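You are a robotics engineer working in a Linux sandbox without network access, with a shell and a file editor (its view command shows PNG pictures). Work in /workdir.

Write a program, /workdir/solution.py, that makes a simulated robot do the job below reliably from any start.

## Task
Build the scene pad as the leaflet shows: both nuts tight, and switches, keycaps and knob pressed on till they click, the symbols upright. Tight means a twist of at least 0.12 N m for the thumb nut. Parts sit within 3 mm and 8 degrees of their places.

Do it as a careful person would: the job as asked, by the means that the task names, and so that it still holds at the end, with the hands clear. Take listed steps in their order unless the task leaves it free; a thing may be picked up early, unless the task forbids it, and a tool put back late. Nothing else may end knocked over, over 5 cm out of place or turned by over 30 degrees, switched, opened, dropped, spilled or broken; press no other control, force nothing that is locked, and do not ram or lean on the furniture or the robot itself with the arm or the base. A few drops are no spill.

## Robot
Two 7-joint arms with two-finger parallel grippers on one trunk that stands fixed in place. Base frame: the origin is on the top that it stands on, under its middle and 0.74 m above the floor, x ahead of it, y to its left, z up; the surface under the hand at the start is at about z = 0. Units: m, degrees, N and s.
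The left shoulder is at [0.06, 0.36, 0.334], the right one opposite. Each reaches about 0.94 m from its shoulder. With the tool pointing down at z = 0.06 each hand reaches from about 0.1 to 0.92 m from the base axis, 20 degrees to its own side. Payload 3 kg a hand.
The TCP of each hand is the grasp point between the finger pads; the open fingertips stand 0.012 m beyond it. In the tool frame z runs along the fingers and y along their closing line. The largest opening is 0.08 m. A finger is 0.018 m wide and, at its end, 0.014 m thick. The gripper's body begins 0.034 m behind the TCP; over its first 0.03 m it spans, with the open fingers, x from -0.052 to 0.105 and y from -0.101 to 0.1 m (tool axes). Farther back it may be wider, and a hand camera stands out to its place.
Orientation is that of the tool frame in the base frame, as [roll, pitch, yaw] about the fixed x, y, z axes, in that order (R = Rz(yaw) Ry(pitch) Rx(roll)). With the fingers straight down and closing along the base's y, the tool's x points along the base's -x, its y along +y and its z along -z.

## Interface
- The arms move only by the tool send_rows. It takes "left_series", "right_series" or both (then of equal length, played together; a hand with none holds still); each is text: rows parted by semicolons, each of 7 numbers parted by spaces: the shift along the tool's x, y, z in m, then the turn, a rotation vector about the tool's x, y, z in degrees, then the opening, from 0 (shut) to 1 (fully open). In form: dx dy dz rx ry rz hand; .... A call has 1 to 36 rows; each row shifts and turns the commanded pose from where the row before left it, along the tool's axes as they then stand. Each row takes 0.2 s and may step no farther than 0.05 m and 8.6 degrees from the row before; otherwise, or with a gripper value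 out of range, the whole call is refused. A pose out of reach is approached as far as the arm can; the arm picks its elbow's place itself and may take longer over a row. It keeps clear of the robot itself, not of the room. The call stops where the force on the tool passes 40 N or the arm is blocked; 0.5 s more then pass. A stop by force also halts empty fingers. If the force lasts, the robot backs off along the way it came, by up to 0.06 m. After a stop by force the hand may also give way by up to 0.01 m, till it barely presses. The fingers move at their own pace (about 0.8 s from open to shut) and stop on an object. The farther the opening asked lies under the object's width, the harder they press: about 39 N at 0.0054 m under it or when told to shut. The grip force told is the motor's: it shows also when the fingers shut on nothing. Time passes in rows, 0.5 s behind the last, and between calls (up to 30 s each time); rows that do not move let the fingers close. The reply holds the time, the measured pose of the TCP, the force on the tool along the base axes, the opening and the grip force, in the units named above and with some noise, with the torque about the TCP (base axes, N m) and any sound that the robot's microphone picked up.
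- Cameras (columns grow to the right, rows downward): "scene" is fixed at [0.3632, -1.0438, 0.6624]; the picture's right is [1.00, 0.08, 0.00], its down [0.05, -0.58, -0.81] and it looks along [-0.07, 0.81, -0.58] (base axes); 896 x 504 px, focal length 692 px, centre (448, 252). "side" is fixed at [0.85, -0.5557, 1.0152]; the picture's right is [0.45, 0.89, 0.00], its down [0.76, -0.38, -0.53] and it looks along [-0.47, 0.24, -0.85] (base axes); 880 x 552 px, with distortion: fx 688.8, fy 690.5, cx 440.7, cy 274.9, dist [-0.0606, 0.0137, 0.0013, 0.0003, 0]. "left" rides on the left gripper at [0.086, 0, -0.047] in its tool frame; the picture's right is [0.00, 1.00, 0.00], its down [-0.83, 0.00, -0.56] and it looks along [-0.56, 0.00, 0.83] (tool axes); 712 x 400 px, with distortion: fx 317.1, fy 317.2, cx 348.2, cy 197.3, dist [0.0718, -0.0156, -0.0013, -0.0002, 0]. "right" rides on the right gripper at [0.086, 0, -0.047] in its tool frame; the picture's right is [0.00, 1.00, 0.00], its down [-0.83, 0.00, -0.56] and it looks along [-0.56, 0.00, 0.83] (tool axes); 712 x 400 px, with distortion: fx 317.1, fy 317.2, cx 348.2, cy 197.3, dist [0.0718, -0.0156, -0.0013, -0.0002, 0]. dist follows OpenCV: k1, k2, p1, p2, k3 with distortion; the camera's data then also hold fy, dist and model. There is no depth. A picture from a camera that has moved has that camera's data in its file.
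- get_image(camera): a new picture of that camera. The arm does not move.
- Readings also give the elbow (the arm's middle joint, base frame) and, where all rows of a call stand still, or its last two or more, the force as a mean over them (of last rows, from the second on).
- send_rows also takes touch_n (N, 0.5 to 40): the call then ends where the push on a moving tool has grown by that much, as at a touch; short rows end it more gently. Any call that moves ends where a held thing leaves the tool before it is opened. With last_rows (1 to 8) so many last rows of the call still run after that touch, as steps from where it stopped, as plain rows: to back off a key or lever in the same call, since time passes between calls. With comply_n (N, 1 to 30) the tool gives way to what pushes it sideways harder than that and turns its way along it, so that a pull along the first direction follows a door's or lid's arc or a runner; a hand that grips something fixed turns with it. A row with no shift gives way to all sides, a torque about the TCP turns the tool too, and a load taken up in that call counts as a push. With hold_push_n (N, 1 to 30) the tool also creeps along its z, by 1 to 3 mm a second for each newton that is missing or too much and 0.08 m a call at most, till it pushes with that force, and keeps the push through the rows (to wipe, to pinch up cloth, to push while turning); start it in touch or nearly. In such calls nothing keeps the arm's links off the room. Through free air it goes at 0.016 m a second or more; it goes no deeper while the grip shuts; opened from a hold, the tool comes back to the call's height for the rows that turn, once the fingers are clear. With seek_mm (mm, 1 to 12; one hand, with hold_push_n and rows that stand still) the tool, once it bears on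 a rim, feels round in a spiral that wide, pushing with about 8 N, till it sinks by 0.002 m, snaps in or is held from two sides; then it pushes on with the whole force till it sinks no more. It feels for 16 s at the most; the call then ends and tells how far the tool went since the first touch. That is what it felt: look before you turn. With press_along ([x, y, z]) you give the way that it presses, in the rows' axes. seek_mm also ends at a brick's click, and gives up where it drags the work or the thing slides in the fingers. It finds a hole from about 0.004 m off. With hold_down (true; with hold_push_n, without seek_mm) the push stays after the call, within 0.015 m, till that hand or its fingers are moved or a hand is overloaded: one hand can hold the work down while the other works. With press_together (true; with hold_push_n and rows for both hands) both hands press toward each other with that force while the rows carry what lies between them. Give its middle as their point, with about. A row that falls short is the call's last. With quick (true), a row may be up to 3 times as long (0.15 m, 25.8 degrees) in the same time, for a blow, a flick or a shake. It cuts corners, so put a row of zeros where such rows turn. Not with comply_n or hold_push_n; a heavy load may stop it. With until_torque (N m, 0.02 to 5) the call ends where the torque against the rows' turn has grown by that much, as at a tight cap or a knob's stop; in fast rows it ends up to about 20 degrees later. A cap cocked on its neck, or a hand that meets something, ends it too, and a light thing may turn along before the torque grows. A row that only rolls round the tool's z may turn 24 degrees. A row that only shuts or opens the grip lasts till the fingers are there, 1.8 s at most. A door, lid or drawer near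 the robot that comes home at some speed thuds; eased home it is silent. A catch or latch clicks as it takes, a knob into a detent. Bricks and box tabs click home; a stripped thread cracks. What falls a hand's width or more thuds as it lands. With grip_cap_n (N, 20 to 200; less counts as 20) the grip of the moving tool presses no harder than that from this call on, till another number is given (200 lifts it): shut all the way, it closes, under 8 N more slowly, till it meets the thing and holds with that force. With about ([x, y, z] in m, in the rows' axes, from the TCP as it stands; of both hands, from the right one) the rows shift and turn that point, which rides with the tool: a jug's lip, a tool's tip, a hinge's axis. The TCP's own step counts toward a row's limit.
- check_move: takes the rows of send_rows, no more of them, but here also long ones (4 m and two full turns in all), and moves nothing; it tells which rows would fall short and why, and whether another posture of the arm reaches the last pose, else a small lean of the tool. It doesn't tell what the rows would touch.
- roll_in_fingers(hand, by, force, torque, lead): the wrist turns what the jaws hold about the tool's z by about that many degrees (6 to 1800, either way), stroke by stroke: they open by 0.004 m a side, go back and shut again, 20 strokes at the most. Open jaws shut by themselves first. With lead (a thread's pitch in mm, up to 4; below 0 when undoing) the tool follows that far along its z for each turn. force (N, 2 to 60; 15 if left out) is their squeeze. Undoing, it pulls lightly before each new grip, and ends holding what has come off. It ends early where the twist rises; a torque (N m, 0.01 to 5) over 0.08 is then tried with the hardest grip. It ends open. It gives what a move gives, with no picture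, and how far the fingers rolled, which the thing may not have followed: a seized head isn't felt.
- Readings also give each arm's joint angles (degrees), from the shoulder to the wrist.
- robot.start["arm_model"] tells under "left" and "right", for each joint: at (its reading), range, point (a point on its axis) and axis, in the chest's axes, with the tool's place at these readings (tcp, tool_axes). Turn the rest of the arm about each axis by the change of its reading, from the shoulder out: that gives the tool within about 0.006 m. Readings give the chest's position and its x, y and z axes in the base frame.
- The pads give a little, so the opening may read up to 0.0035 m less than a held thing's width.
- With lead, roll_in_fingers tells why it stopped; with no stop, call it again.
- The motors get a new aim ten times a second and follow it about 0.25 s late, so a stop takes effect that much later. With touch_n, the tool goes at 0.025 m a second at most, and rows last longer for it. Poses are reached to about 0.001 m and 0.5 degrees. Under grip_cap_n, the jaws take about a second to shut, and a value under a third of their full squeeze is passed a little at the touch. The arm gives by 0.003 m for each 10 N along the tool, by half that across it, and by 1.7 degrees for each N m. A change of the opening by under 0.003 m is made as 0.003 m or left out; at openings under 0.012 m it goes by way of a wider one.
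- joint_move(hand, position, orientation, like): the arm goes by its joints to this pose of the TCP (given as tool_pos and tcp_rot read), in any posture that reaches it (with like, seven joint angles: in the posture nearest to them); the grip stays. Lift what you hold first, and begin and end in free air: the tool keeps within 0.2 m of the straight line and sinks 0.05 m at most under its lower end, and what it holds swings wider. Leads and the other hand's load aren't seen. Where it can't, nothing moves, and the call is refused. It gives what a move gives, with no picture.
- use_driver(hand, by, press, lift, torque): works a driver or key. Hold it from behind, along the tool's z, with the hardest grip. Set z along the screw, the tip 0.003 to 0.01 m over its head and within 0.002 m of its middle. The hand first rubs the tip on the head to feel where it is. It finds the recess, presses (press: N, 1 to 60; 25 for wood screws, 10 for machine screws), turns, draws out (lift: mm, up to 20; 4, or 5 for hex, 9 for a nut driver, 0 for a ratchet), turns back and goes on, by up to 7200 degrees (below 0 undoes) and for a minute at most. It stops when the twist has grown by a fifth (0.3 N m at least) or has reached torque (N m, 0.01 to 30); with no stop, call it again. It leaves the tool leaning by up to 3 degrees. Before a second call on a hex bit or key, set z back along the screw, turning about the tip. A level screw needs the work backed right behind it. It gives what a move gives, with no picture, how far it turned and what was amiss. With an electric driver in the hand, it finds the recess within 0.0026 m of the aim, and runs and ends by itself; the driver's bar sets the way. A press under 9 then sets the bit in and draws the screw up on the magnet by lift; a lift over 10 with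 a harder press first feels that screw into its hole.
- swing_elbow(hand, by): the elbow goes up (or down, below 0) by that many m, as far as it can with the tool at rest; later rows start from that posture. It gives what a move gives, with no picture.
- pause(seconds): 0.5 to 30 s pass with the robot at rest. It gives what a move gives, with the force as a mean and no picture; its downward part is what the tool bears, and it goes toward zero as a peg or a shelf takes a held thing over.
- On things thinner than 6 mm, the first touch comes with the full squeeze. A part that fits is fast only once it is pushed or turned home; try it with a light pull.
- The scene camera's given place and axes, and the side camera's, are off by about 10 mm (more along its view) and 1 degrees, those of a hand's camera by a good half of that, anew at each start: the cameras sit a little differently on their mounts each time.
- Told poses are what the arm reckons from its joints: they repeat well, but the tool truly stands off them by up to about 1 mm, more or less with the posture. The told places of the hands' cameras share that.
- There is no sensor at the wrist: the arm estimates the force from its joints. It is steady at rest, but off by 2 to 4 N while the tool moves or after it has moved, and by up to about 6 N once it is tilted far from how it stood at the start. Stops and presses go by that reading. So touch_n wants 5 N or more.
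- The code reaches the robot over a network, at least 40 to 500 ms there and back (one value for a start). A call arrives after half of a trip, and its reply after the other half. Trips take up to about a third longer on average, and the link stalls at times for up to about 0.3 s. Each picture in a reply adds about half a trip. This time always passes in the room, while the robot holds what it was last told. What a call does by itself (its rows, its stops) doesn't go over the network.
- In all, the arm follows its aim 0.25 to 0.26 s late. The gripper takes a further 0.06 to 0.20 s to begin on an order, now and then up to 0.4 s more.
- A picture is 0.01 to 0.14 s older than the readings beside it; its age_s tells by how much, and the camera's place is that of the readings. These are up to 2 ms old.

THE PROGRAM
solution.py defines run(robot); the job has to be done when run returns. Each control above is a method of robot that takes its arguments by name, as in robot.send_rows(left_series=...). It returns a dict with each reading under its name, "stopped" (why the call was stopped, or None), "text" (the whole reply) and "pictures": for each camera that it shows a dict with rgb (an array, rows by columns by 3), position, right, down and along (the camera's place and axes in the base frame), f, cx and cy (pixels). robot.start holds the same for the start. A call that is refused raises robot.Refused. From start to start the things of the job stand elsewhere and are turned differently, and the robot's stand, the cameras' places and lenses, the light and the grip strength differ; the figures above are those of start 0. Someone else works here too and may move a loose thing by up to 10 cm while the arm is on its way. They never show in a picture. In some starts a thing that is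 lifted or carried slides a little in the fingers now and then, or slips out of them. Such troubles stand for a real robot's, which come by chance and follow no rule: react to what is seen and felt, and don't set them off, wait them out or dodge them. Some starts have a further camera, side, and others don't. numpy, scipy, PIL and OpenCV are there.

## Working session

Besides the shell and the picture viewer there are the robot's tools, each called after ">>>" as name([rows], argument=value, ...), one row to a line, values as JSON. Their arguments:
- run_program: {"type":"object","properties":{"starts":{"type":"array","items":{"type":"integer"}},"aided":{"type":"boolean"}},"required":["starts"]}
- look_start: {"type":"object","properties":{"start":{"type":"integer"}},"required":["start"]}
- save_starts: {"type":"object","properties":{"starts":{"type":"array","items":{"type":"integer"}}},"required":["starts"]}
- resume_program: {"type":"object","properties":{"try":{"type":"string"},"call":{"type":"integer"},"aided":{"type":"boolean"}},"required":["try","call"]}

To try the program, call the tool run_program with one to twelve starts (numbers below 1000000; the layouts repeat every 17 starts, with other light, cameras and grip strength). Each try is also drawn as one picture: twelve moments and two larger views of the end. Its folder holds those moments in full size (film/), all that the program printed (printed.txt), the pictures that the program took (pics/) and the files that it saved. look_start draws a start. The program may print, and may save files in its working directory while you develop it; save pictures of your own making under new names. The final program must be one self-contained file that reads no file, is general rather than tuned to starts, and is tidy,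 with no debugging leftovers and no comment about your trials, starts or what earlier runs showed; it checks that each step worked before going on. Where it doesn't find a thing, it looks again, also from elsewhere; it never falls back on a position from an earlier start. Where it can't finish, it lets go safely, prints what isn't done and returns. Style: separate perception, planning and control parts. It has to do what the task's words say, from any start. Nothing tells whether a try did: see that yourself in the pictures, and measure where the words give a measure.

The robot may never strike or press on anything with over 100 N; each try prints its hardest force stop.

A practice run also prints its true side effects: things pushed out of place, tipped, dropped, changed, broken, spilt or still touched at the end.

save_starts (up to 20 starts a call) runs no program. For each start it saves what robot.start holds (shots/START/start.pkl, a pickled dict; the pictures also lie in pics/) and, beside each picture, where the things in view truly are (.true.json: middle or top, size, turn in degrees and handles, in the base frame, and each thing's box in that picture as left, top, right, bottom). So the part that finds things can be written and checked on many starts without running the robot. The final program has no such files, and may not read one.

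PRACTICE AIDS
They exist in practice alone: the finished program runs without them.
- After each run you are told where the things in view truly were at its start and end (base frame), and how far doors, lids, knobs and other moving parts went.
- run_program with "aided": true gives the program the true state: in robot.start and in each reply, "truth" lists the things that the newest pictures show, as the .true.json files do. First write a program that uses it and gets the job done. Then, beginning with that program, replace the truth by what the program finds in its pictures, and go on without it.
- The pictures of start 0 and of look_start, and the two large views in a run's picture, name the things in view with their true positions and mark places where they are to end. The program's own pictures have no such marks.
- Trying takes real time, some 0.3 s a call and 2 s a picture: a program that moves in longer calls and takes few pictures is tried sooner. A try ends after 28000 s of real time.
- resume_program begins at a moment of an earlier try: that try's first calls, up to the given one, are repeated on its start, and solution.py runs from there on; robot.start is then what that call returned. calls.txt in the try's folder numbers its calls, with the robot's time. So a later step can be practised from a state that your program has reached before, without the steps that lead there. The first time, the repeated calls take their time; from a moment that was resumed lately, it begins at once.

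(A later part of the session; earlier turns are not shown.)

```bash
cd /workdir; cat src/c_spot.py src/c_watch.py src/d_kin.py
```

```text
# ------------------------------------------------------------------------------------------------------
# Finding things without knowing where they are
# ------------------------------------------------------------------------------------------------------

def ramp(values, low, high):
    return np.clip((values - low) / (high - low), 0, 1).astype(np.float32)


def colour_maps(view):
    light, red, yellow = np.moveaxis(view.tints, -1, 0)
    brightest = cv2.dilate(light, np.ones((9, 9)))
    busy = cv2.blur(brightest - cv2.erode(light, np.ones((9, 9))), (15, 15))
    return {"orange": ramp(red, 0.2, 0.45) * ramp(yellow, 0.3, 0.6),
            "green": ramp(-red, 0.1, 0.3),
            "dark": ramp(-light, 0.25, 0.55) * ramp(np.abs(red), 0.35, 0.2),
            "print": ramp(cv2.blur(brightest, (15, 15)), 0.02, 0.15) * ramp(busy, 0.2, 0.45)}


def patch(length, width, x=0.0, y=0.0, z=0.0, rim=None):
    """Points that fill a level rectangle, or only its rim; in mm."""
    points = np.stack(np.meshgrid(np.linspace(-0.5, 0.5, 41) * length, np.linspace(-0.5, 0.5, 21) * width, 0), -1)
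    points = points.reshape(-1, 3)
    if rim:
        points = points[(np.abs(points[:, :2]) >= np.array([length, width]) / 2 - rim).any(1)]
    return (points + [x, y, z]) * MM


def sheet_stencil(colour, height):
    return [(colour, 1, patch(152, 52, z=height)), (colour, -1, patch(184, 80, z=height, rim=5))]


# Stencils: the colour to look for, whether it speaks for or against the thing, and where.
BASE_STENCIL = [("dark", 1, patch(170, 70, y=1, z=8, rim=6)), ("orange", 0.4, patch(150, 1, y=-34.4, z=8)),
                ("dark", -1, patch(198, 98, z=8, rim=4)), ("orange", -2, patch(150, 50, y=5, z=12))]
LEAFLET_STENCIL = (
    [("print", 0.25, patch(400, 20, y=share * LEAFLET_LEAN / MM, z=share * LEAFLET_HEIGHT / MM))
     for share in (0.1, 0.35, 0.6, 0.85)]
    + [("print", -0.4, patch(400, 20, y=-40))]
    + [("print", -0.2, patch(20, 20, x, 0.35 * LEAFLET_LEAN / MM, 0.35 * LEAFLET_HEIGHT / MM)) for x in (-245, 245)])


def ground(middle, half, cell):
    """A square grid of points on the table."""
    steps = np.arange(-half, half, cell)
    return np.stack(np.meshgrid(steps + middle[0], steps + middle[1], 0), -1)[:, :, 0]


def best_match(views, stencil, middle, half, cell, yaws):
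    """The level pose within the square at which the stencil suits the views best, and its score (about 1)."""
    grid, maps = ground(middle, half, cell), [colour_maps(view) for view in views]
    layers = []
    for colour, _, points in stencil:
        spots = grid + [0, 0, points[0, 2]]
        seen = sum(view.plan(np.ones(view.hidden.shape, np.float32), spots) for view in views)
        layers.append(sum(view.plan(own[colour], spots) for view, own in zip(views, maps)) / np.maximum(seen, 1))
    reach = int(max(norm(points[:, :2], axis=1).max() for _, _, points in stencil) / cell) + 1
    best, best_score = None, -np.inf
    for yaw in yaws:
        score = 0
        for layer, (_, weight, points) in zip(layers, stencil):
            kernel = np.zeros((2 * reach + 1,) * 2, np.float32)
            columns, rows = np.round(apply(turn("z", yaw), points)[:, :2] / cell).astype(int).T + reach
            np.add.at(kernel, (rows, columns), weight / len(points))
            score = score + cv2.filter2D(layer, -1, kernel, borderType=cv2.BORDER_CONSTANT)
        if score.max() > best_score:
            best, best_score = level(*grid[np.unravel_index(score.argmax(), score.shape)], yaw), score.max()
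    return best, best_score


def find_leaflet_and_base(views):
    """Their poses from views of the whole table; None for one that isn't seen."""
    leaflet, score = best_match(views, LEAFLET_STENCIL, (0.3, 0), 0.7, 0.012, range(0, 360, 5))
    if score < 0.6:
        return None, None
    leaflet = settle(leaflet_edges, views, leaflet, (0.02, 0.02, 0.2 * MM, 0.01, 0.01, 4), (14, 10, 7, 5, 4)).pose
    sightings = []
    for view in (view.without(leaflet_corners(leaflet)) for view in views):
        rough, _ = best_match([view], BASE_STENCIL, (0.25, 0), 0.5, 4 * MM, range(0, 360, 5))
        sightings += [settle(base_edges, [view], rough @ turn("z", yaw), (0.01, 0.01, 0.2 * MM, 0.01, 0.01, 4), (4, 3, 2, 1.5))
                      for yaw in (0, 180)]
    base = max(sightings, key=lambda sighting: sighting.support * sighting.count)
    return leaflet, base.pose if base.support > 0.5 else None


def camera_fix_and_base(views, guess):
    """The correction of the camera's told pose, and the base's pose, on which all the views agree; or None."""
    fit = adjust(base_edges, views, lambda view, x: inv(view.told @ twist(x[:6])) @ guess @ twist(x[6:]),
                 [6 * MM] * 3 + [0.6] * 3 + [0.01, 0.01, MM, 0.1, 0.1, 3], (30, 25, 20, 15, 10, 8, 5, 3, 2, 2))
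    if len(views) >= 4 and fit.support > 0.6:
        return twist(fit.values[:6]), guess @ twist(fit.values[6:])


Blob = namedtuple("Blob", "place name distance")
HUES = {"minus": -56, "plus": -113, "play": 164, "record": 30, "pause": 80}


def name_by_colour(tints):
    """What a small thing seems to be, from the tints of a patch that covers it."""
    light, red, _ = np.sort(tints, 0).T
    _, *colour = tints[np.argsort(-norm(tints[:, 1:], axis=1))[:40]].mean(0)
    hue, depth = np.degrees(np.arctan2(colour[1], colour[0])), norm(colour)
    darkest, lightest = light[:30].mean(), light[-15:].mean()
    if depth > 0.38:
        name = min(HUES, key=lambda name: abs(wrap(HUES[name] - hue)))
        return "nut" if name == "pause" and (hue < 77 or depth < 0.88) else name
    if red[-6:].mean() > 0.17:
        return "switch"
    if darkest < -0.72 and lightest > 0.08:
        return "stop"
    return "knob" if depth < 0.15 and darkest < -0.15 and lightest > 0.05 else None


def blobs(view):
    """The small things that stand alone on the table in this view."""
    eye, cell = place_of(view.camera), 2 * MM
    grid = ground(eye, min(1.6 * eye[2], 0.4), cell) + [0, 0, 8 * MM]
    tints = view.plan(cv2.GaussianBlur(view.tints, (0, 0), max(0.5, 0.4 * cell * view.lens[0, 0] / eye[2])), grid)
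    shown = view.plan(np.ones(view.hidden.shape, np.uint8), grid)
    table = cv2.medianBlur(np.clip(128 + 100 * tints, 0, 255).astype(np.uint8), 31) / np.float32(100) - 1.275
    tints = (tints - table) * shown[..., None]
    energy = cv2.GaussianBlur(norm(tints * np.float32([0.6, 1, 0.7]), axis=2), (0, 0), 1.0)
    lumps = cv2.GaussianBlur(np.minimum(energy, 0.35), (0, 0), 2.8)
    peaks = (lumps == cv2.dilate(lumps, np.ones((11, 11)))) & (lumps > 0.1) & (norm(table[..., 1:], axis=2) < 0.15)
    peaks &= cv2.erode(shown, np.ones((13, 13)), borderValue=0) > 0
    spokes = np.arange(5, 15)[:, None, None] * circle(2, count=24)[:, :2] / MM
    found = []
    for row, column in zip(*np.nonzero(peaks)):
        alone = view.sample(spokes + [column, row], energy).min(0).max() < 0.75 * min(lumps[row, column], 0.2)
        name = name_by_colour(tints[row - 6:row + 7, column - 6:column + 7].reshape(-1, 3))
        if alone and name:
            found.append(Blob(grid[row, column] * [1, 1, 0], name, norm(grid[row, column] - eye)))
    return found


def sweep(shape, view, guess, reach, yaws):
    """Poses within the level reach of the guess at which the shape lies best on edges: one for each yaw, best first."""
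    offsets = ground((0, 0), reach, MM).reshape(-1, 3)
    middle = place_of(guess) + [0, 0, 8 * MM]
    slides = (view.project(middle + offsets) - view.project(middle))[:, None]
    smooth = cv2.GaussianBlur(view.rgb, (0, 0), 0.8)
    found = []
    for yaw in yaws:
        pose = guess @ turn("z", yaw)
        edges = shape(place_of(inv(pose) @ view.camera))
        shown, pixels, normals = in_picture(view, moved(inv(view.camera) @ pose, edges))
        if shown.any():
            steps = np.subtract(*(view.sample(pixels + slides + way * normals, smooth) for way in (-1.5, 1.5)))
            scores = np.tanh((steps * edges.hue[shown]).sum(-1) / 25).mean(1)
            found.append((scores.max(), frame(offsets[scores.argmax()]) @ pose))
    return [pose for _, pose in sorted(found, key=lambda item: -item[0])] or [guess]


def locate(kind, view, guess, reach=5 * MM, yaws=(-8, 0, 8)):
    """The pose of a part that the view shows within a few millimetres and degrees of the guess."""
    if kind.name in SHEET_COLOURS:
        return settle(kind.edges, [view], guess, (6 * MM, 6 * MM, 5 * MM, 4, 4, 4), (16, 12, 8, 5, 3, 2, 1.5))
    starts = sweep(kind.edges, view, level(*place_of(guess)[:2], 0, yaw_of(guess)), reach, yaws)[:3]
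    return max((settle(kind.edges, [view], start, ON_TABLE, (3, 2, 1.5)) for start in starts),
               key=lambda sighting: sighting.support)


def discover(kind, view, rough):
    """The pose of a part whose place is roughly known, but not how it is turned."""
    if kind.name not in SHEET_COLOURS:
        return locate(kind, view, rough, 15 * MM, np.arange(0, 360 / kind.turns, 10))
    sightings = [locate(kind, view, rough @ turn("z", yaw)) for yaw in (0, 180)]
    return locate(kind, view, max(sightings, key=lambda sighting: sighting.support).pose)


PAD_BOX = np.array([176, 76, 16]) * MM
LOOK_ALIKES = {"nut": ["pause"], "pause": ["nut"], "knob": ["stop"], "stop": ["knob"], "switch": ["record"],
               "record": ["switch"]}


class Bench:
    """What is known about the table: the pad, the leaflet, the loose parts and the ground not yet searched."""

    def __init__(self, leaflet, pad):
        self.leaflet, self.pad = leaflet, pad
        self.mounted = []
        self.sheets = {"board": None, "plate": None}        # those that lie loose, with their poses once seen
        self.rest = None                                    # where the plate lay on its rails
        self.blobs = []
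        self.search_anew()

    def search_anew(self):
        cells = ground((0, 0), 0.52, 0.04).reshape(-1, 3)
        cells = apply(self.pad, cells[(np.abs(cells[:, 1]) < 0.34) & (np.abs(cells[:, :2]) > (0.12, 0.07)).any(1)])
        x, y, _ = apply(inv(self.leaflet), cells).T
        self.unseen = cells[(np.abs(x) > LEAFLET_WIDTH / 2 + 0.03) | (y < -0.03)] * [1, 1, 0]

    def note(self, view):
        """Replaces what was known by what the view shows, as far as it shows it well."""
        eye = place_of(view.camera)
        view = view.without(box_corners(self.pad, PAD_BOX), box_corners(self.pad, (0.155, 0.05, 0.04)))
        self.note_sheets(view)
        for pose in self.sheets.values():
            if pose is not None:
                view.hide(box_corners(pose, (*SHEET, PLATE_THICK), 2 * MM))

        def shown(places):
            around = np.reshape(places, (-1, 1, 3)) + square(36, z=8)
            near = (np.abs(around - eye)[..., :2] < min(1.5 * eye[2], 0.33)).all((1, 2))
            return near & view.plan(np.ones(view.hidden.shape, np.uint8), around).all(1)

        fresh = blobs(view)
        kept = []
        for old in self.blobs:
            twins = [k for k, new in enumerate(fresh) if norm(new.place - old.place) < 0.018]
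            if twins and fresh[twins[0]].distance > 1.3 * old.distance:
                fresh[twins[0]] = old
            elif not twins and not shown(old.place)[0]:
                kept.append(old)
        self.blobs = kept + fresh
        if len(self.unseen):
            self.unseen = self.unseen[~shown(self.unseen)]

    def note_sheets(self, view):
        eye = place_of(view.camera)
        for name in self.sheets:
            if eye[2] > 0.2:
                stencil = sheet_stencil(SHEET_COLOURS[name], 10)
                pose, score = best_match([view], stencil, eye, min(1.6 * eye[2], 0.7), 5 * MM, range(0, 180, 6))
                if score > 0.75:
                    self.sheets[name] = raised(pose, 8 * MM)

    def leads(self, kind):
        """Rough poses at which such a part may lie, the likeliest first."""
        if kind.name in SHEET_COLOURS:
            return [pose for pose in [self.sheets[kind.name]] if pose is not None]
        nearest_first = sorted(self.blobs, key=lambda blob: norm(blob.place - place_of(self.pad)))
        return [frame(blob.place) for name in [kind.name] + LOOK_ALIKES.get(kind.name, [])
                for blob in nearest_first if blob.name == name]

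    def next_to_search(self):
        """The unseen place nearest to the pad; it then counts as searched."""
        place = self.unseen[norm(self.unseen - place_of(self.pad), axis=1).argmin()]
        self.unseen = self.unseen[norm(self.unseen - place, axis=1) > 0.06]
        return place

    def taken(self, kind, pose):
        self.blobs = [blob for blob in self.blobs if apart(frame(blob.place), pose) > 0.015]
        self.sheets.pop(kind.name, None)
        if kind is PLATE and self.rest is None and pose[2, 3] > 8 * MM:
            self.rest = pose

    def laid_down(self, kind, pose):
        if kind.name in SHEET_COLOURS:
            self.sheets[kind.name] = pose
        else:
            self.blobs.append(Blob(place_of(pose) * [1, 1, 0], kind.name, 0.2))

    def clutter(self, but=None):
        """Balls that stand for what lies on the table, without the part at the given pose."""
        balls = [(*blob.place[:2], 0.006, 0.0125) for blob in self.blobs
                 if but is None or norm(blob.place[:2] - but[:2, 3]) > 0.015]
        for pose, size, height in [(self.pad, PAD_BOX, 0.005), (self.pad, (0.16, 0.05), 0.032)] + [
                (pose, SHEET, 0.0) for pose in self.sheets.values()
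                if pose is not None and (but is None or apart(pose, but) > 0.03)]:
            places = np.meshgrid(*(np.linspace(-0.5, 0.5, count) * (side - 0.018) for side, count in zip(size, (12, 4))))
            balls += [(*apply(pose, (x, y, height)), 0.01) for x, y in zip(*map(np.ravel, places))]
        if self.rest is not None:
            balls += [(*apply(self.rest, (x, y, -0.006)), 0.007) for x in (-0.045, 0.045)
                      for y in np.arange(-0.135, 0.04, 0.01)]
        return np.array(balls)

    @property
    def top(self):
        """The edges and the stencil of the pad as far as it is built."""
        if len(self.mounted) >= 2:
            return partial(built_edges, self.mounted), sheet_stencil("orange", PLATE_Z / MM)
        if self.mounted:
            return covered_base_edges, sheet_stencil("green", DECK_Z / MM)
        return base_edges, BASE_STENCIL

    def track_pad(self, views, wide=False):
        """Measures the pad anew, since it slides easily. Tells whether it was found."""
        edges, stencil = self.top
        guess = level(*place_of(self.pad), yaw_of(self.pad))
        if wide:
            yaws = yaw_of(guess) + np.arange(-60, 61, 4)
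            guess = best_match(views, stencil, place_of(guess), 0.25, 3 * MM, yaws)[0]
        for reaches, needed in (((5, 3, 2, 1.5), 0.7), ((20, 15, 10, 7, 5, 3, 2, 1.5), 0.5)):
            sighting = settle(edges, views, guess, (4 * MM, 4 * MM, 1.5 * MM, 0.3, 0.3, 3), reaches)
            if sighting.support > needed and sighting.count > 30:
                self.pad = sighting.pose
                return True
        return False


# ======================================================================================================
# Planning: the arms' kinematics and the room around them
# ======================================================================================================

def beads(start, end, radius, count):
    return [(*point, radius) for point in np.linspace(start, end, count)]


SHOULDER = np.array([0.06, -0.36, 0.334])                   # of the right arm; the left is its mirror image
UPPER_ARM, FOREARM = np.array([0.0825, 0, 0.316]), np.array([-0.0825, 0, 0.384])
WRIST_OFFSET, WRIST_TO_TCP = 0.088, 0.207
MIRROR = np.diag([1.0, -1, 1, 1])

# Balls (x, y, z, radius) that fill each link, in the frame of the joint that moves it.
LINK_BALLS = [np.array(balls) for balls in (
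    beads((0, 0, -0.19), (0, 0, -0.13), 0.056, 3) + beads((0, -0.02, -0.09), (0, -0.07, 0), 0.057, 3),
    beads((0, 0, 0), (0, 0.07, 0), 0.057, 3) + beads((0, 0.03, 0.07), (0, 0, 0.18), 0.057, 3),
    beads((0, 0, 0.22), (0.0825, 0.055, 0.316), 0.056, 4),
    beads((0, 0, 0), (0, -0.055, 0), 0.055, 2) + beads((-0.04, -0.03, 0.05), (-0.0825, 0, 0.11), 0.056, 2),
    beads((0, 0, -0.24), (0, 0.015, -0.19), 0.055, 2) + beads((0, 0.055, -0.15), (0, 0.09, -0.06), 0.032, 4)
    + [(0, 0.08, 0, 0.05), (0, 0.045, 0, 0.05)],
    [(0, 0, 0, 0.048), (-0.044, 0, -0.005, 0.045)] + beads((-0.088, 0, -0.035), (-0.088, 0, 0.03), 0.046, 3),
)]
HAND_BALLS = np.array(
    beads((0, -0.08, -0.055), (0, 0.08, -0.055), 0.025, 7) + beads((0, -0.075, -0.08), (0, 0.075, -0.08), 0.028, 6)
    + beads((0, -0.075, -0.125), (0, 0.075, -0.125), 0.022, 2) + beads((0, 0, -0.115), (0, 0, -0.15), 0.045, 2)
    + beads((-0.046, -0.012, -0.051), (-0.046, 0.012, -0.051), 0.008, 2) + [(-0.034, 0, -0.066, 0.019)]
    + [(0.06, 0, -0.08, 0.012), (0.092, 0, -0.06, 0.022)]
    + beads((0.099, -0.015, -0.04), (0.099, 0.015, -0.04), 0.007, 2)
    + beads((0, -0.025, -0.022), (0, 0.025, -0.022), 0.014, 3) + beads((0, -0.018, 0), (0, 0.018, 0), 0.012, 3))
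FINGER_BALLS = 6                                            # the last of the hand's
FOOT_BALLS = np.array(
    beads((0, 0, 0.02), (0, 0, 0.1), 0.066, 3) + beads((-0.05, 0, 0.05), (-0.09, 0, 0.045), 0.07, 2)
    + beads((0, -0.075, 0), (-0.135, -0.05, 0), 0.02, 6) + beads((0, 0.075, 0), (-0.135, 0.05, 0), 0.02, 6)
) + [*SHOULDER[:2], 0, 0]
MAST_BALLS = np.array(
    beads((0, 0, 0.005), (0, 0, 0.04), 0.052, 2) + beads((0.04, 0, 0.085), (-0.11, 0, 0.085), 0.032, 6)
    + beads((-0.005, 0, 0.11), (-0.17, 0, 0.85), 0.027, 22) + [(-0.17, 0, 0.85, 0.15)])
NO_LOAD = np.zeros((0, 4))
PERCH = np.array([47.0, -20, 0, 70, 0, 152, 0])             # high over the shoulder; the camera overlooks the table
FIRST_BALL = np.cumsum([0] + [len(balls) for balls in LINK_BALLS + [HAND_BALLS]])


class Chain:
    """Forward and closed-form inverse kinematics of one arm, for many postures at once."""

    def __init__(self, side, ranges):
        self.mirror = MIRROR if side == "left" else np.eye(4)
        self.low, self.high = np.array(ranges, float).T
        self.foot = FOOT_BALLS * np.diag(self.mirror)

    def _links(self, q):
        steps = (frame(SHOULDER) @ turn("z", q[..., 0]), turn("y", q[..., 1]), turn("z", q[..., 2]),
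                 frame(UPPER_ARM) @ turn("y", q[..., 3]), frame(FOREARM) @ turn("z", q[..., 4]),
                 turn("y", q[..., 5]), shift(-WRIST_OFFSET, 0, WRIST_TO_TCP) @ turn("z", q[..., 6]))
        return list(itertools.accumulate(steps, np.matmul))

    def tool(self, q):
        return self.mirror @ self._links(np.asarray(q, float))[-1] @ self.mirror

    def balls(self, q, load=NO_LOAD):
        """The balls of the links, the hand and its load, in that order: postures x balls x 4."""
        links = self._links(np.atleast_2d(q))
        sets = LINK_BALLS + [np.r_[HAND_BALLS, load * np.diag(self.mirror)]]
        middles = np.concatenate([balls[:, :3] @ link[:, :3, :3].transpose(0, 2, 1) + link[:, None, :3, 3]
                                  for link, balls in zip(links, sets)], 1)
        radii = np.broadcast_to(np.concatenate(sets)[:, 3:], middles.shape[:2] + (1,))
        return np.concatenate([middles, radii], 2) * np.diag(self.mirror)

    def slack(self, q):
        """Degrees to the nearest end of any joint's range."""
        return np.minimum(q - self.low, self.high - q).min(-1)

    def postures(self, pose, step=4.0):
        """All postures that reach the pose, sampled along the last joint."""
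        q7 = np.tile(np.arange(self.low[6], self.high[6], step), 4)
        wrist_way, shoulder_way = np.repeat([[1, 1, -1, -1], [1, -1, 1, -1]], len(q7) // 4, axis=1)
        wrist = self.mirror @ pose @ self.mirror @ turn("z", -q7) @ shift(WRIST_OFFSET, 0, -WRIST_TO_TCP)
        back = np.einsum("nji,nj->ni", wrist[:, :3, :3], SHOULDER - wrist[:, :3, 3])
        upper, fore = norm(UPPER_ARM), norm(FOREARM)
        with np.errstate(invalid="ignore"):
            bend = np.arccos(((back ** 2).sum(1) - upper ** 2 - fore ** 2) / (2 * upper * fore))
            q4 = np.degrees(bend + np.arccos(UPPER_ARM @ FOREARM / (upper * fore)))
            wanted = -FOREARM - turn("y", -q4)[:, :3, :3] @ UPPER_ARM
            swing = np.arccos(wanted[:, 2] / np.hypot(back[:, 0], back[:, 2]))
        q6 = np.degrees(wrist_way * swing - np.arctan2(back[:, 0], back[:, 2]))
        seen = np.einsum("nij,nj->ni", turn("y", q6)[:, :3, :3], back)
        q5 = np.degrees(np.arctan2(0, wanted[:, 0]) - np.arctan2(seen[:, 1], seen[:, 0]))
        r = wrist @ turn("y", -q6) @ turn("z", -q5) @ turn("y", -q4)
        q1 = np.degrees(np.arctan2(shoulder_way * r[:, 1, 2], shoulder_way * r[:, 0, 2]))
        q2 = np.degrees(shoulder_way * np.arccos(np.clip(r[:, 2, 2], -1, 1)))
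        q3 = np.degrees(np.arctan2(shoulder_way * r[:, 2, 1], -shoulder_way * r[:, 2, 0]))
        q = np.c_[wrap(q1), q2, wrap(q3), q4, wrap(q5), wrap(q6 - 90) + 90, q7]
        return q[self.slack(q) > 0]

    def follow(self, q, pose):
        """The posture that small joint steps reach from q when the tool is led to the pose."""
        q = np.array(q, float)
        for _ in range(25):
            tools = self.tool(q + np.r_[np.zeros((1, 7)), 0.01 * np.eye(7)])
            misses = inv(tools) @ pose
            misses = np.c_[misses[:, :3, 3] / 0.004, Rotation.from_matrix(misses[:, :3, :3]).as_rotvec(degrees=True)]
            if norm(misses[0]) < 0.02:
                return q
            slope = (misses[0] - misses[1:]).T / 0.01
            step = slope.T @ np.linalg.solve(slope @ slope.T + 1e-3 * np.eye(6), misses[0])
            q += step * min(1.0, 8 / np.abs(step).max())
        return None
```

```bash
cd /workdir; cat src/e_room.py src/f_grasp.py
```

```text
def ball_gaps(balls, others):
    """Smallest gap for each posture between its balls and the others, which stand still or move with it."""
    if others.ndim == 2:
        distances = cdist(balls[..., :3].reshape(-1, 3), others[:, :3]).reshape(*balls.shape[:2], -1)
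    else:
        distances = norm(balls[:, :, None, :3] - others[:, None, :, :3], axis=-1)
    return (distances - balls[:, :, None, 3] - others[..., None, :, 3]).min((1, 2))


TRAVEL_FLOOR = 0.055
BERTH = 0.035                                               # the robot keeps its hands that far from itself
ELBOW_ROOM = 0.17                                           # what any arm needs round its shoulder to turn
JOINT_WEIGHTS = np.array([1, 1.5, 1, 1, 0.7, 0.7, 0.2])


class Room:
    """Where the arms may go.

    At first they stay high and over the ground that the robot covered at the start. Once the leaflet is found,
    they keep off it and in front of its back, where a wall may be.
    """

    def __init__(self, arms):
        self.arms, self.leaflet, self.clutter = arms, None, None
        self.at_start = np.r_[self.robot_balls(), [[*SHOULDER * (1, way, 1), ELBOW_ROOM] for way in (1, -1)]]
        self.fence = self._fence(turn("z", np.arange(0, 360, 10.0))[:, :3, 0], 0.02)

    def _fence(self, normals, slack):
        return np.c_[normals, (self.at_start[:, :3] @ normals.T + self.at_start[:, 3:]).max(0) + slack]

    def robot_balls(self, without=None):
        """The mast and the arms. Once the room is furnished, the arm that doesn't work waits on its perch."""
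        resting = without is not None and self.leaflet is not None
        return np.concatenate([MAST_BALLS] + [np.r_[arm.chain.foot, arm.chain.balls(PERCH if resting else arm.q)[0]]
                                              for arm in self.arms if arm is not without])

    def in_the_way(self, arm, q):
        """The balls of the robot that can hide the table from this arm's camera."""
        return np.r_[self.robot_balls(without=arm), arm.chain.foot, arm.chain.balls(q)[0, :FIRST_BALL[6]]]

    def furnish(self, leaflet, backward):
        corners = leaflet_corners(leaflet)
        self.leaflet = ConvexHull(corners).equations
        self.fence = self._fence(backward[None], 0.0)
        self.fence[0, 3] = max(self.fence[0, 3], (corners @ backward).max() - 0.02)

    def clearance(self, arm, q, load=NO_LOAD, at_work=False):
        """For each posture, the smallest gap that is left beyond the margins; below zero it isn't safe.

        The arm travels high over the clutter and well away from the robot; at work it may come close to both.
        """
        balls = arm.chain.balls(q, load)
        middles, radii, heights = balls[..., :3], balls[..., 3], balls[..., 2] - balls[..., 3]
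        _, shoulder, _, elbow, forearm, wrist, hand, held = FIRST_BALL
        other, berth = self.robot_balls(without=arm), BERTH + (0.0 if at_work else 0.006)
        gaps = [((self.fence[:, 3] - middles @ self.fence[:, :3].T).min(2) - radii).min(1),
                ball_gaps(balls[:, shoulder:], other[:len(MAST_BALLS)]) - (0.0 if at_work else 0.012),
                ball_gaps(balls[:, shoulder:], other[len(MAST_BALLS):]) - berth,
                ball_gaps(balls[:, forearm:], arm.chain.foot) - berth,
                ball_gaps(balls[:, forearm + 2:], balls[:, :shoulder]) - berth,
                ball_gaps(balls[:, wrist:], balls[:, shoulder:elbow - 2]) - berth * 0.7,
                ball_gaps(balls[:, hand:], balls[:, elbow:wrist - 2]),
                heights[:, shoulder:hand].min(1) - TRAVEL_FLOOR]
        if self.leaflet is not None:
            gaps.append(((middles @ self.leaflet[:, :3].T + self.leaflet[:, 3]).max(2) - radii).min(1) - 0.015)
        if not at_work:
            gaps.append(heights[:, forearm:].min(1) - (LEAFLET_HEIGHT + 0.03 if self.leaflet is None else TRAVEL_FLOOR))
        elif self.clutter is not None:
            body = slice(hand, held - FINGER_BALLS)
            gaps += [heights[:, body].min(1) - 0.002, ball_gaps(balls[:, body], self.clutter) - 0.002]
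        return np.min(gaps, 0)

    def awkwardness(self, arm, q, load=NO_LOAD, at_work=False):
        """A cost for each posture: infinite if it isn't safe, low with the elbow up, a straight wrist and room."""
        q = np.atleast_2d(q)
        clearance, slack = self.clearance(arm, q, load, at_work), arm.chain.slack(q)
        cost = (0.3 * np.abs(q[:, 2]) + 0.4 * np.maximum(0, np.abs(q[:, 4]) - 45) + 3 * np.maximum(0, 8 - slack)
                + 2000 * np.maximum(0, 0.012 - clearance))
        return np.where((clearance > 0) & (slack > 1.5), cost, np.inf)

    def posture(self, arm, hover, work=None, load=NO_LOAD):
        """The best posture to travel to at the hovering pose, from which the tool can go on to work; and its cost."""
        postures = arm.chain.postures(hover if work is None else work, 3.0)
        if not len(postures):
            return None, np.inf
        costs = self.awkwardness(arm, postures, load, work is not None)
        ways = 0.04 * np.abs(postures - arm.q).sum(1)
        best, lowest = None, np.inf
        for k in np.argsort(costs + ways)[:12:2]:
            if costs[k] + ways[k] >= lowest:
                break
            q = arm.chain.follow(postures[k], hover)
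            cost = np.inf if q is None else max(costs[k], self.awkwardness(arm, q, load)[0]) + ways[k]
            if cost < lowest:
                best, lowest = q, cost
        return best, lowest

    def has_room(self, tool):
        """Whether any hand could work at this pose, whatever its arm's posture."""
        body = np.c_[apply(tool, HAND_BALLS[:, :3]), HAND_BALLS[:, 3]][None, :-FINGER_BALLS]
        return min(ball_gaps(body, MAST_BALLS)[0], *(ball_gaps(body, arm.chain.foot)[0] - BERTH for arm in self.arms),
                   ball_gaps(body, self.clutter)[0]) > 0

    def free_roll(self, arm):
        """The range, in degrees about the tool's z from where it is, through which the last joint can turn freely."""
        rolls = np.arange(-330, 331, 6.0)
        postures = arm.q + np.outer(rolls, np.eye(7)[6]) * arm.chain.mirror[1, 1]
        free = (self.clearance(arm, postures, at_work=True) > -5 * MM) | (np.abs(rolls) < 20)
        stretch = np.cumsum(~free) == np.cumsum(~free)[len(rolls) // 2]
        rolls = rolls[stretch & free & (np.abs(postures[:, 6] - (arm.chain.low[6] + arm.chain.high[6]) / 2) < 100)]
        return (rolls[0], rolls[-1]) if len(rolls) > 5 else (-18, 18)

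    def routes(self, arm, goal, load, dice):
        """Yields lists of postures that lead to the goal along free, straight joint paths, shortest first."""
        start = arm.q
        needed = min(0.0, self.clearance(arm, start, load)[0] - 2 * MM)

        def free(a, b):
            postures = np.linspace(a, b, int(np.abs(b - a).max() / 2.5) + 2)
            least = np.minimum(0, needed + np.abs(postures - start).max(1) * 0.5 * MM)
            return all((self.clearance(arm, postures[::stride], load) >= least[::stride]).all()
                       for stride in (6, 1))

        def length(*way):
            return sum(norm((b - a) * JOINT_WEIGHTS) for a, b in zip(way, way[1:]))

        if free(start, goal):
            yield [goal]
        vias = start + dice.uniform(0, 1, (500, 1)) * (goal - start)
        vias += dice.normal(size=vias.shape) * dice.uniform(5, 40, (500, 1))
        vias = vias[(arm.chain.slack(vias) > 4) & (self.clearance(arm, vias, load) > 5 * MM)]
        from_start, to_goal = [], []
        for via in sorted(vias, key=lambda via: length(start, via, goal))[:150]:
            ends = free(start, via), free(via, goal)
            if all(ends):
                yield [via, goal]
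            elif any(ends):
                (from_start if ends[0] else to_goal).append(via)
        for a, b in sorted(itertools.product(from_start, to_goal), key=lambda pair: length(start, *pair, goal))[:300]:
            if free(a, b):
                yield [a, b, goal]


def legs(chain, start, end):
    """Splits a straight joint path till the tool keeps near the straight line, and not far under it, on each leg."""
    places = chain.tool(np.linspace(start, end, 9))[:, :3, 3]
    astray = norm(places - np.linspace(places[0], places[-1], 9), axis=1).max()
    if astray < 0.14 and places[:, 2].min() > places[[0, -1], 2].min() - 0.035:
        return [end]
    middle = (start + end) / 2
    return legs(chain, start, middle) + legs(chain, middle, end)


# ------------------------------------------------------------------------------------------------------
# Where to look from, and how to take and set down a part
# ------------------------------------------------------------------------------------------------------

MOUNT = frame((0.086, 0, -0.047), Rotation.from_euler("xyz", (-34.2, 0, 90), degrees=True).as_matrix())
TIPS_TO_TOOL = DOWN @ shift(z=-FINGERTIP)
EASY = 75                                                   # a plan that costs less needs no alternative
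HOVER = 0.085                                               # height of the TCP over a place of work


def finger_corners(gap):
    """Corners of the two fingers in the tool frame."""
    profile = ((0, FINGERTIP), (0.0145, FINGERTIP), (0.028, -0.03), (0, -0.035))
    return [np.array([(x, way * (gap / 2 + y), z) for x in (-0.0095, 0.0095) for y, z in profile]) for way in (1, -1)]


def looking(point, yaw, lean, distance):
    """The tool pose from which the camera sees the point in its middle, leaning from the vertical toward the yaw."""
    camera = level(*point, yaw) @ DOWN @ turn("y", 34.2 - lean) @ frame(rotation=MOUNT[:3, :3]) @ shift(z=-distance)
    return camera @ inv(MOUNT)


def hovering(kind, tool):
    """The pose, back along the fingers, at which the hand travels to and from a place of work."""
    height = HOVER + 0.025 * (kind is BOARD or kind is PLATE) + 0.08 * max(0.0, -tool[2, 0])
    return tool @ shift(z=(height - tool[2, 3]) / min(tool[2, 2], -0.5))


def tips_of(tool):
    return apply(tool, (0, 0, FINGERTIP))


def lowest_tip(tool):
    return apply(tool, [(x, 0, FINGERTIP) for x in (-0.009, 0.009)])[:, 2].min()


def opening_for(kind, grip=np.eye(4)):
    """The opening that leaves room round the part, which may lie nearer to one finger."""
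    return min(FULL_OPENING, kind.width + 0.012 + (0 if kind.name in SHEET_COLOURS else 2 * abs(inv(grip)[1, 3])))


def load_of(kind, held):
    """Balls for a part that has this pose in the tool frame; small parts vanish between the fingers."""
    if kind.name not in SHEET_COLOURS:
        return NO_LOAD
    places = [(x, y, 0) for x in np.linspace(-0.07, 0.07, 8) for y in (-0.019, 0.019)]
    return np.c_[apply(held, places), np.full(len(places), 0.014)]


def fingers_clear(tool, opening, clutter):
    """Whether the open fingers can come straight down to this pose."""
    tips = tool @ shift(z=FINGERTIP)
    x, y, z = apply(inv(level(*place_of(tips), yaw_of(tips))), clutter[:, :3]).T
    lean = 0.016 * abs(tool[2, 0])
    gaps = np.hypot(np.maximum(np.abs(x) - 0.009 - lean, 0), np.maximum(np.abs(y) - opening / 2 - 0.016, 0))
    return bool(((gaps > clutter[:, 3]) | (z + clutter[:, 3] < -0.3 * MM) | (z - clutter[:, 3] > 0.03)).all())


def leaning_grips(kind, tilts, short, sweep):
    """Grips with the hand leaning back, the fingers that far short of the part's middle, and the part that far
    to one side, from where the closing finger sweeps it in."""
    if kind.name in SHEET_COLOURS:
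        return [raised(grip, 0.009 * abs(np.sin(np.radians(tilt)))) @ turn("y", tilt) @ TIPS_TO_TOOL
                for grip in kind.grips for tilt in tilts if not short and not sweep]
    skews = (0, 15) if kind.turns == 12 else (0, -12, 12) if short else (0, -22, 22)
    yaws = range(0, 360, 3) if sweep else [yaw_of(grip) + skew for grip in kind.grips for skew in skews]
    tools = [turn("z", yaw) @ shift(np.sign(tilt) * short, side) @ turn("y", tilt) @ TIPS_TO_TOOL
             for yaw in yaws for tilt in tilts for side in {-sweep, sweep}]
    return [raised(tool, 0.7 * MM - lowest_tip(tool)) for tool in tools]


# The leaning grips, the surest first: the tilts, how far short the fingers stay and how far they sweep.
LAST_RESORTS = [((0,), 0, 0), ((-12, 15), 0, 0), ((-19, 28), 0, 0), ((-6, -12), 5 * MM, 0), ((-25, 40), 0, 0),
                ((-6, -19, -25), 4 * MM, 0), ((-25,), 0, 26 * MM), ((-6, -12, -19), 8 * MM, 0),
                ((-25,), 4 * MM, 26 * MM), ((-25,), 7 * MM, 26 * MM)]

# How to move a part: the arm, the tool's pose on the part, and the part's pose at its goal.
Plan = namedtuple("Plan", "cost arm grip goal")


class Planner:
    def __init__(self, room, bench):
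        self.room, self.bench = room, bench

    def outlook(self, arms, point, distance, yaws=range(0, 360, 45), leans=(18, 34.2, 48)):
        """The arm and posture that see the point most easily, or None. Earlier arms are preferred."""
        self.room.clutter = self.bench.clutter()
        options = []
        for rank, arm in enumerate(arms):
            for yaw, lean in itertools.product(yaws, leans):
                tool = looking(point, yaw, lean, distance)
                q, cost = self.room.posture(arm, tool)
                if q is not None and self._sees(arm, q, point):
                    options.append((cost + 25 * rank + 0.4 * abs(lean - 30), arm, q))
            if options and min(option[0] for option in options) < 30:
                break
        return min(options, key=lambda option: option[0])[1:] if options else None

    def _sees(self, arm, q, point):
        line = np.linspace(place_of(arm.chain.tool(q) @ MOUNT), point, 20)
        on_leaflet = ((line @ self.room.leaflet[:, :3].T + self.room.leaflet[:, 3]).max(1) < 0.01).any()
        return not on_leaflet and ball_gaps(np.c_[line, np.zeros(20)][None], self.room.in_the_way(arm, q))[0] > 0.012

    def calibration_postures(self, arm):
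        """Over the base: one posture with the hand rolled all round, and two off to the sides."""
        self.room.clutter = None

        def over(x, height):
            options = [self.room.posture(arm, self.bench.pad @ level(x, 0, height, yaw) @ DOWN) for yaw in range(0, 360, 45)]
            return min(options, key=lambda option: option[1])[0]

        middle = over(0, 0.13)
        rolled = [] if middle is None else [np.r_[middle[:6], roll] for roll in (85, 0, -85, -170)]
        postures = rolled + [q for q in (over(-0.06, 0.19), over(0.06, 0.19)) if q is not None]
        return [q for q in postures if self.room.clearance(arm, q)[0] > 0]

    def easiest(self, arm, tools):
        return min(tools, key=lambda tool: self._reach(arm, None, tool))

    def _reach(self, arm, kind, tool, load=NO_LOAD):
        return self.room.posture(arm, hovering(kind, tool), tool, load)[1]

    def _takes(self, arms, kind, part, grips):
        """Plans, as yet without a goal, for each way to take the part."""
        self.room.clutter = self.bench.clutter(but=part)
        obstacles = np.concatenate([self.room.clutter, MAST_BALLS] + [arm.chain.foot for arm in arms])
        grips = [grip for grip in grips if self.room.has_room(part @ grip)
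                 and fingers_clear(part @ grip, opening_for(kind, grip), obstacles)]
        plans = []
        for (rank, arm), grip in itertools.product(enumerate(arms), grips[::1 + len(grips) // 40]):
            skew = 0 if kind.turns == 12 else min(25, abs(wrap(yaw_of(grip), 90)))
            plans.append(Plan(self._reach(arm, kind, part @ grip) + 12 * rank + skew, arm, grip, None))
        return sorted((plan for plan in plans if np.isfinite(plan.cost)), key=lambda plan: plan.cost)

    def _deliveries(self, kind, takes, goals, fits):
        known, plans = {}, []
        for take, goal in itertools.product(takes, goals):
            tool = goal @ take.grip
            key = (take.arm.side, *np.round(tool[:3].ravel(), 3))
            if key not in known:
                known[key] = self._reach(take.arm, kind, tool, load_of(kind, inv(take.grip))) if fits(tool) else np.inf
            plans.append(take._replace(cost=take.cost + known[key], goal=goal))
        return sorted((plan for plan in plans if np.isfinite(plan.cost)), key=lambda plan: plan.cost)

    def to_seat(self, arms, part, seat):
        """Plans that take the part straight to its seat, with the goal in the pad's frame."""
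        kind, pad = seat.kind, self.bench.pad
        takes = self._takes(arms, kind, part, [grip @ TIPS_TO_TOOL for grip in kind.grips])
        self.room.clutter = None
        goals = [pad @ seat.pose @ turn("z", 360 * k / kind.turns) for k in range(kind.turns)]
        between_rows = kind.name not in ("board", "plate", "nut")
        plans = self._deliveries(kind, takes, goals, lambda tool: not between_rows or abs(tool[:3, 1] @ pad[:3, 1]) > 0.99)
        return [plan._replace(goal=inv(pad) @ plan.goal) for plan in plans]

    def free_spots(self, kind, but=None):
        """Places of bare table near the pad that the arms reach easily, the best first."""
        spots = apply(self.bench.pad, ground((0, 0), 0.24, 0.02).reshape(-1, 3) * [1, 0.75, 1])
        spots = spots[(spots @ self.room.leaflet[:, :3].T + self.room.leaflet[:, 3]).max(1) > 0.06]
        clutter = self.bench.clutter(but)
        room = (cdist(spots[:, :2], clutter[:, :2]) - clutter[:, 3]).min(1) - norm(kind.size[:2]) / 2
        from_robot = cdist(spots[:, :2], [SHOULDER[:2], SHOULDER[:2] * (1, -1), (0.02, 0)]).min(1)
        merit = 4 * np.minimum(room, 0.035) + np.minimum(from_robot, 0.27) - 0.15 * norm(spots - place_of(self.bench.pad), axis=1)
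        return spots[np.argsort(-merit)[:min(6, (room > 0.01).sum())]] * [1, 1, 0]

    def aside(self, kind, takes, part=None):
        """Plans that bring a part, taken in one of these ways, to a free spot."""
        self.room.clutter = self.bench.clutter(but=part)
        for spot in self.free_spots(kind, part) if takes else []:
            goals = [level(*spot, yaw_of(self.bench.pad) + yaw) for yaw in range(0, 360, 90)]
            plans = self._deliveries(kind, takes, goals, lambda tool: fingers_clear(tool, opening_for(kind), self.room.clutter))
            if plans:
                return plans
        return []

    def out_of_corner(self, arms, kind, part):
        """Plans that move a part which is hard to get at to a free spot, with the hand leaning if need be."""
        plans = []
        for rank, resort in enumerate(LAST_RESORTS):
            takes = self._takes(arms, kind, part, leaning_grips(kind, *resort))
            plans += [plan._replace(cost=plan.cost + 4 * rank) for plan in self.aside(kind, takes[:4], part)]
            if any(plan.cost < EASY + 4 * rank for plan in plans):
                break
        return sorted(plans, key=lambda plan: plan.cost)
```

```bash
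cd /workdir; cat src/g_hand.py dev/x_log.py dev/lg.sh dev/ed.py
```

```text
# ======================================================================================================
# Control
# ======================================================================================================

class Setback(Exception):
    """Something didn't work this time; the job looks again and goes on from what it sees."""


class Link:
    """The calls to the robot, its newest readings and the clicks that it has heard."""

    def __init__(self, robot):
        self.robot, self.readings, self.clicks = robot, robot.start, 0

    def call(self, name, **arguments):
        reply = getattr(self.robot, name)(**arguments)
        if "time_s" in reply:
            self.readings = reply
        self.clicks += any(sound in str(reply.get("heard", "")) for sound in ("snap", "click"))
        return reply


STILL = np.zeros(6)
STIFFNESS = 3600                                            # N a metre, of the arm along the tool


def steps_between(start, end, stride):
    gap = untwist(inv(start) @ end)
    count = max(1, int(np.ceil(max(norm(gap[:3]) / stride, norm(gap[3:]) / 8) - 1e-6)))
    poses = [blend(start, end, k / count) for k in range(count + 1)]
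    return [untwist(inv(a) @ b) for a, b in zip(poses, poses[1:])]


class Arm:
    """One arm with its gripper and camera. Its poses are those that follow from the camera's told place."""

    def __init__(self, link, side):
        self.link, self.side = link, side
        self.chain = Chain(side, link.readings["arm_model"][side]["range"])
        self.camera_fix = np.eye(4)
        self.reading_fix = np.eye(4)
        self.aim, self.opening = self.pose, FULL_OPENING
        self.kind = self.held = None                        # what the fingers hold, and its pose in the tool frame

    def read(self, name):
        return np.array(self.link.readings[f"{self.side}_{name}"], float)

    @property
    def q(self):
        return self.read("joint angles")

    @property
    def gap(self):
        return float(self.read("finger_gap"))

    @property
    def pose(self):
        turned = Rotation.from_euler("xyz", self.read("tcp_rot"), degrees=True)
        return self.reading_fix @ frame(self.read("tool_pos"), turned.as_matrix())

    @property
    def load(self):
        return NO_LOAD if self.kind is None else load_of(self.kind, self.held)

    @property
    def push(self):
        return self.read("force")[2]

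    def look(self):
        view = View(self.link.call("get_image", camera=self.side)["pictures"][self.side], self.camera_fix)
        view.tool = view.told @ inv(MOUNT)
        self.reading_fix = view.tool @ inv(self.pose) @ self.reading_fix
        for finger in finger_corners(self.gap):
            view.hide(apply(view.tool, finger))
        return view

    def play(self, steps, **options):
        """Runs the steps as rows. Tells whether they ran to their end; if not, the aim is where the tool got."""
        for first in range(0, len(steps), 36):
            batch = steps[first:first + 36]
            rows = "; ".join(" ".join(f"{value:.6f}" for value in (*step, self.opening / FULL_OPENING)) for step in batch)
            reply = self.link.call("send_rows", **{f"{self.side}_series": rows}, **options)
            if reply["stopped"] or "out of reach" in reply["text"]:
                self.aim = self.pose
                return False
            for step in batch:
                self.aim = self.aim @ twist(step)
        return True

    def move(self, target, stride=0.04):
        if not self.play(steps_between(self.aim, target, stride) + [STILL]):
            if norm(place_of(self.pose) - place_of(target)) > 6 * MM:
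                raise Setback(f"the {self.side} hand was stopped on its way")

    def rise(self, height, stride=0.04):
        self.move(raised(self.aim, height), stride)

    def steer(self, target, tolerance=0.25 * MM, lever=0.03):
        """Comes down on the target again and again, till the joints' friction leaves the fingertips on it."""
        for attempt in range(6):
            miss = untwist(inv(self.pose) @ target)
            astray = norm((tips_of(target) - tips_of(self.pose))[:2]) + lever * np.radians(abs(miss[5]))
            if astray < tolerance * (1 + 0.15 * attempt) and abs(miss[2]) < 1.5 * MM and norm(miss[3:5]) < 0.9:
                return
            aim = self.aim @ twist(miss * (0.7 if attempt else 1.0))
            above = raised(aim, 4 * MM)
            if not self.play(steps_between(self.aim, above, 0.02) + [STILL] + steps_between(above, aim, 2 * MM) + [STILL]):
                raise Setback(f"the {self.side} hand was stopped while lining up")

    def touch(self, height, force=5.0):
        """Sinks slowly till the TCP is at that height or something bears it. Tells whether it touched."""
        start = self.aim
        steps = steps_between(start, raised(start, min(0.0, height - self.pose[2, 3])), 1.2 * MM)
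        if self.play(steps + [STILL], touch_n=force):
            return False
        self.aim = raised(start, self.pose[2, 3] - start[2, 3])
        return True

    def press(self, force, until_click=True):
        """Pushes down step by step, up to the force, and lets up again. Tells whether it clicked, and the height reached."""
        clicks, idle = self.link.clicks, min(self.push, 2.0)
        for _ in range(25):
            step = np.clip((force - self.push + idle) / STIFFNESS, 0.5 * MM, 1.5 * MM)
            ran = self.play(steps_between(self.aim, raised(self.aim, -step), step) + [STILL] * 2)
            if not ran or self.push - idle > force - 1.5 or (until_click and self.link.clicks > clicks):
                break
        height = self.pose[2, 3]
        self.rise(max(0.0, self.push - idle - 3) / STIFFNESS, 3 * MM)
        return self.link.clicks > clicks, height

    def grip(self, opening):
        self.opening = opening
        self.play([STILL], grip_cap_n=40)

    def roll(self, degrees, stride, lead=0.0, **options):
        """Turns about the tool's z and follows a thread. Tells whether it ran to its end, and how far it turned."""
        count, before = int(np.ceil(abs(degrees) / stride)), self.pose
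        step = np.array([0, 0, lead / 360, 0, 0, 1]) * degrees / count
        ran = self.play([step] * count, **options)
        return ran, degrees / 2 + wrap(yaw_of(inv(before) @ self.pose) - degrees / 2)

    def swing(self, q):
        """Goes by the joints to a posture, in shorter legs if need be; tells whether the robot took the orders."""
        target, start = self.chain.tool(q), self.q
        angles = Rotation.from_matrix(target[:3, :3]).as_euler("xyz", degrees=True)
        try:
            reply = self.link.call("joint_move", hand=self.side, position=place_of(target).tolist(),
                                   orientation=angles.tolist(), like=np.asarray(q, float).tolist())
        except self.link.robot.Refused:
            return np.abs(q - start).max() > 40 and self.swing((start + q) / 2) and self.swing(q)
        if reply["stopped"]:
            self.aim = self.pose
            raise Setback(f"the {self.side} arm was stopped on its way")
        self.aim = self.reading_fix @ target
        return True

    def travel(self, room, goal, dice):
        """Goes to a posture along a free route."""
        for _ in range(3):
            start = self.q
            if np.abs(goal - start).max() < 1:
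                return
            for route in itertools.islice(room.routes(self, goal, self.load, dice), 8):
                way = [start] + route
                if all(self.swing(q) for a, b in zip(way, way[1:]) for q in legs(self.chain, a, b)):
                    return
                if np.abs(self.q - start).max() > 1:
                    break
        raise Setback(f"the {self.side} arm found no way")

import pickle, builtins, time
np.set_printoptions(precision=3, suppress=True, linewidth=170)
_LOG = open('log.txt', 'w'); PICS = []
def note(*a): builtins.print(*a, file=_LOG, flush=True)
_call = Link.call
Link.count = 0
def _logged(self, name, **k):
    t = self.readings['time_s']
    try: r = _call(self, name, **k)
    except self.robot.Refused as e:
        note('   REFUSED', name, str(e)[:100], np.round(k.get('like', []))); raise
    Link.count += 1
    if name == 'get_image':
        self.last = r; return r
    side = k.get('hand') or ('left' if 'left_series' in k else 'right')
    lines = [l for l in r['text'].split('\n') if not l.startswith(('left_', 'right_', 'time_s', 'chest', 'head', 'stops so', 'right joints allow', 'left joints allow'))]
    opts = {a: b for a, b in k.items() if a not in ('hand', 'position', 'orientation', 'like', 'left_series', 'right_series')}
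    what = 'joint' if name == 'joint_move' else '%d rows' % (k[side + '_series'].count(';') + 1) if name == 'send_rows' else name
    extra = ' dq %s' % np.round(np.array(r[side + '_joint angles']) - k['like']).astype(int).tolist() if 'like' in k else ''
    note('   #%d %.1f %s %s %s' % (Link.count, r['time_s'], side[0], what, opts or ''), np.round(np.array(r[side + '_tool_pos']) * 1e3, 1).tolist(), r[side + '_tcp_rot'], 'q', np.round(r[side + '_joint angles']).astype(int).tolist(), extra, 'F', r[side + '_force'], 'Mz %.2f gap %.1f' % (r[side + '_moment'][2], r[side + '_finger_gap'] * 1e3), ' / '.join(l[:230] for l in lines).replace("; the commanded pose now lies on the row's line, as far along as the tool got", ''))
    return r
Link.call = _logged
_look = Arm.look
def _looked(self):
    v = _look(self); r = self.link.last
    pic = dict(r['pictures'][self.side]); pic['rgb'] = cv2.imencode('.png', pic['rgb'])[1]
    PICS.append(dict(n=Link.count, side=self.side, pic=pic, fix=self.camera_fix, gap=self.gap, readings={k: x for k, x in self.link.readings.items() if k not in ('pictures', 'text', 'truth')}, truth=r.get('truth')))
    v.number = len(PICS) - 1
    note('   #%d picture %d' % (Link.count, v.number))
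    return v
Arm.look = _looked
def save(): pickle.dump(PICS, open('log.pkl', 'wb'))

_depth = [0]
def _short(x):
    if isinstance(x, np.ndarray) and x.shape == (4, 4): return fmt(x)
    if isinstance(x, Sighting): return '%s %.2f/%d' % (fmt(x.pose), x.support, x.count)
    if isinstance(x, Kind): return x.name
    if isinstance(x, Seat): return x.label
    if isinstance(x, Arm): return x.side
    if isinstance(x, Plan): return 'Plan(%.0f %s %s)' % (x.cost, x.arm.side[0], fmt(x.grip))
    if isinstance(x, View): return 'view%d' % getattr(x, 'number', -1)
    if isinstance(x, (list, tuple)): return '(' + ', '.join(_short(y) for y in x[:3]) + (' ..%d' % len(x) if len(x) > 3 else '') + ')'
    if isinstance(x, float): return '%.4f' % x
    if callable(x): return getattr(x, '__name__', None) or x.func.__name__ + ' ' + ' '.join(a for a in x.args if isinstance(a, str))
    return str(x)[:60].replace('\n', '')
def _wrap(owner, name, before=True, after=True):
    f = getattr(owner, name)
    def g(self, *a, **k):
        if before: note('>', name, _short(a), k or '')
        t = time.process_time()
        try: r = f(self, *a, **k)
        except Setback as e:
            if before and not hasattr(e, 'told'): e.told = 1; note('! SETBACK in', name, e)
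            raise
        if after and (r is not None or not before): note('<', name, _short(r), '%.1fs' % (time.process_time() - t))
        return r
    setattr(owner, name, g)
for _n in 'get_bearings calibrate feel_deck examine find take set_down put_aside insert screw_tight press_top is_home mount recover turn_over inspect'.split():
    if hasattr(Job, _n): _wrap(Job, _n)
for _n in 'to_seat aside out_of_corner outlook'.split(): _wrap(Planner, _n, False)
for _n in 'touch press roll'.split(): _wrap(Arm, _n, False)
_wrap(Bench, 'next_to_search', False)
FITS = []; _settle = settle; _quiet = [0]
def settle(shape, views, guess, *a, **k):
    s = _settle(shape, views, guess, *a, **k)
    if not _quiet[0]:
        import sys
        who = sys._getframe(1).f_code.co_name
        FITS.append(dict(who=who, shape=_short(shape), views=[getattr(v, 'number', -1) for v in views], guess=guess, pose=s.pose, support=s.support))
        note('  fit', who, _short(shape), [getattr(v, 'number', -1) for v in views], _short(s), 'moved', fmt(inv(guess) @ s.pose), *(['in hand', fmt(inv(views[0].tool) @ s.pose)] if 'hold' in who else []))
    return s
_discover = discover
def discover(kind, view, rough):
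    _quiet[0] = 1; s = _discover(kind, view, rough); _quiet[0] = 0
    FITS.append(dict(who='discover', shape=kind.name + '_edges', views=[view.number], guess=rough, pose=s.pose, support=s.support))
    note('  discover', kind.name, view.number, _short(s), 'from', fmt(rough)); return s
_cfb = camera_fix_and_base
def camera_fix_and_base(views, guess):
    r = _cfb(views, guess); note('  camera', _short(r)); return r
_run = run
def save(): pickle.dump(PICS, open('log.pkl', 'wb')); pickle.dump(FITS, open('fits.pkl', 'wb'))
def run(robot):
    try: _run(robot)
    except Exception:
        import traceback; note(traceback.format_exc()); builtins.print(traceback.format_exc()[-600:])
    finally: save()
#!/bin/bash
# compact log: lg.sh RUN [grep -v pattern]
grep -v -E "^   #[0-9]+ (picture|[0-9.]+ [lr] (joint|[0-9]+ rows (\{'grip_cap_n': 40\})? \[.*gap [0-9.]+ $))" /workdir/runs/$1/log.txt | sed -E 's/ -?0\.00 -?0\.00 / /g; s/\[\[/[/' | cut -c1-${2:-210}
def sub(p,*pairs):
    p='/workdir/src/'+p; s=open(p).read()
    for a,b in zip(pairs[::2],pairs[1::2]):
        assert s.count(a)==1,(p,a,s.count(a)); s=s.replace(a,b)
    open(p,'w').write(s)
def between(p,a,b,new):
    p='/workdir/src/'+p; s=open(p).read(); assert s.count(a)==1,(p,a,s.count(a)); i=s.index(a); j=s.index(b,i+1) if b else len(s)
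    open(p,'w').write(s[:i]+new+s[j:])
```

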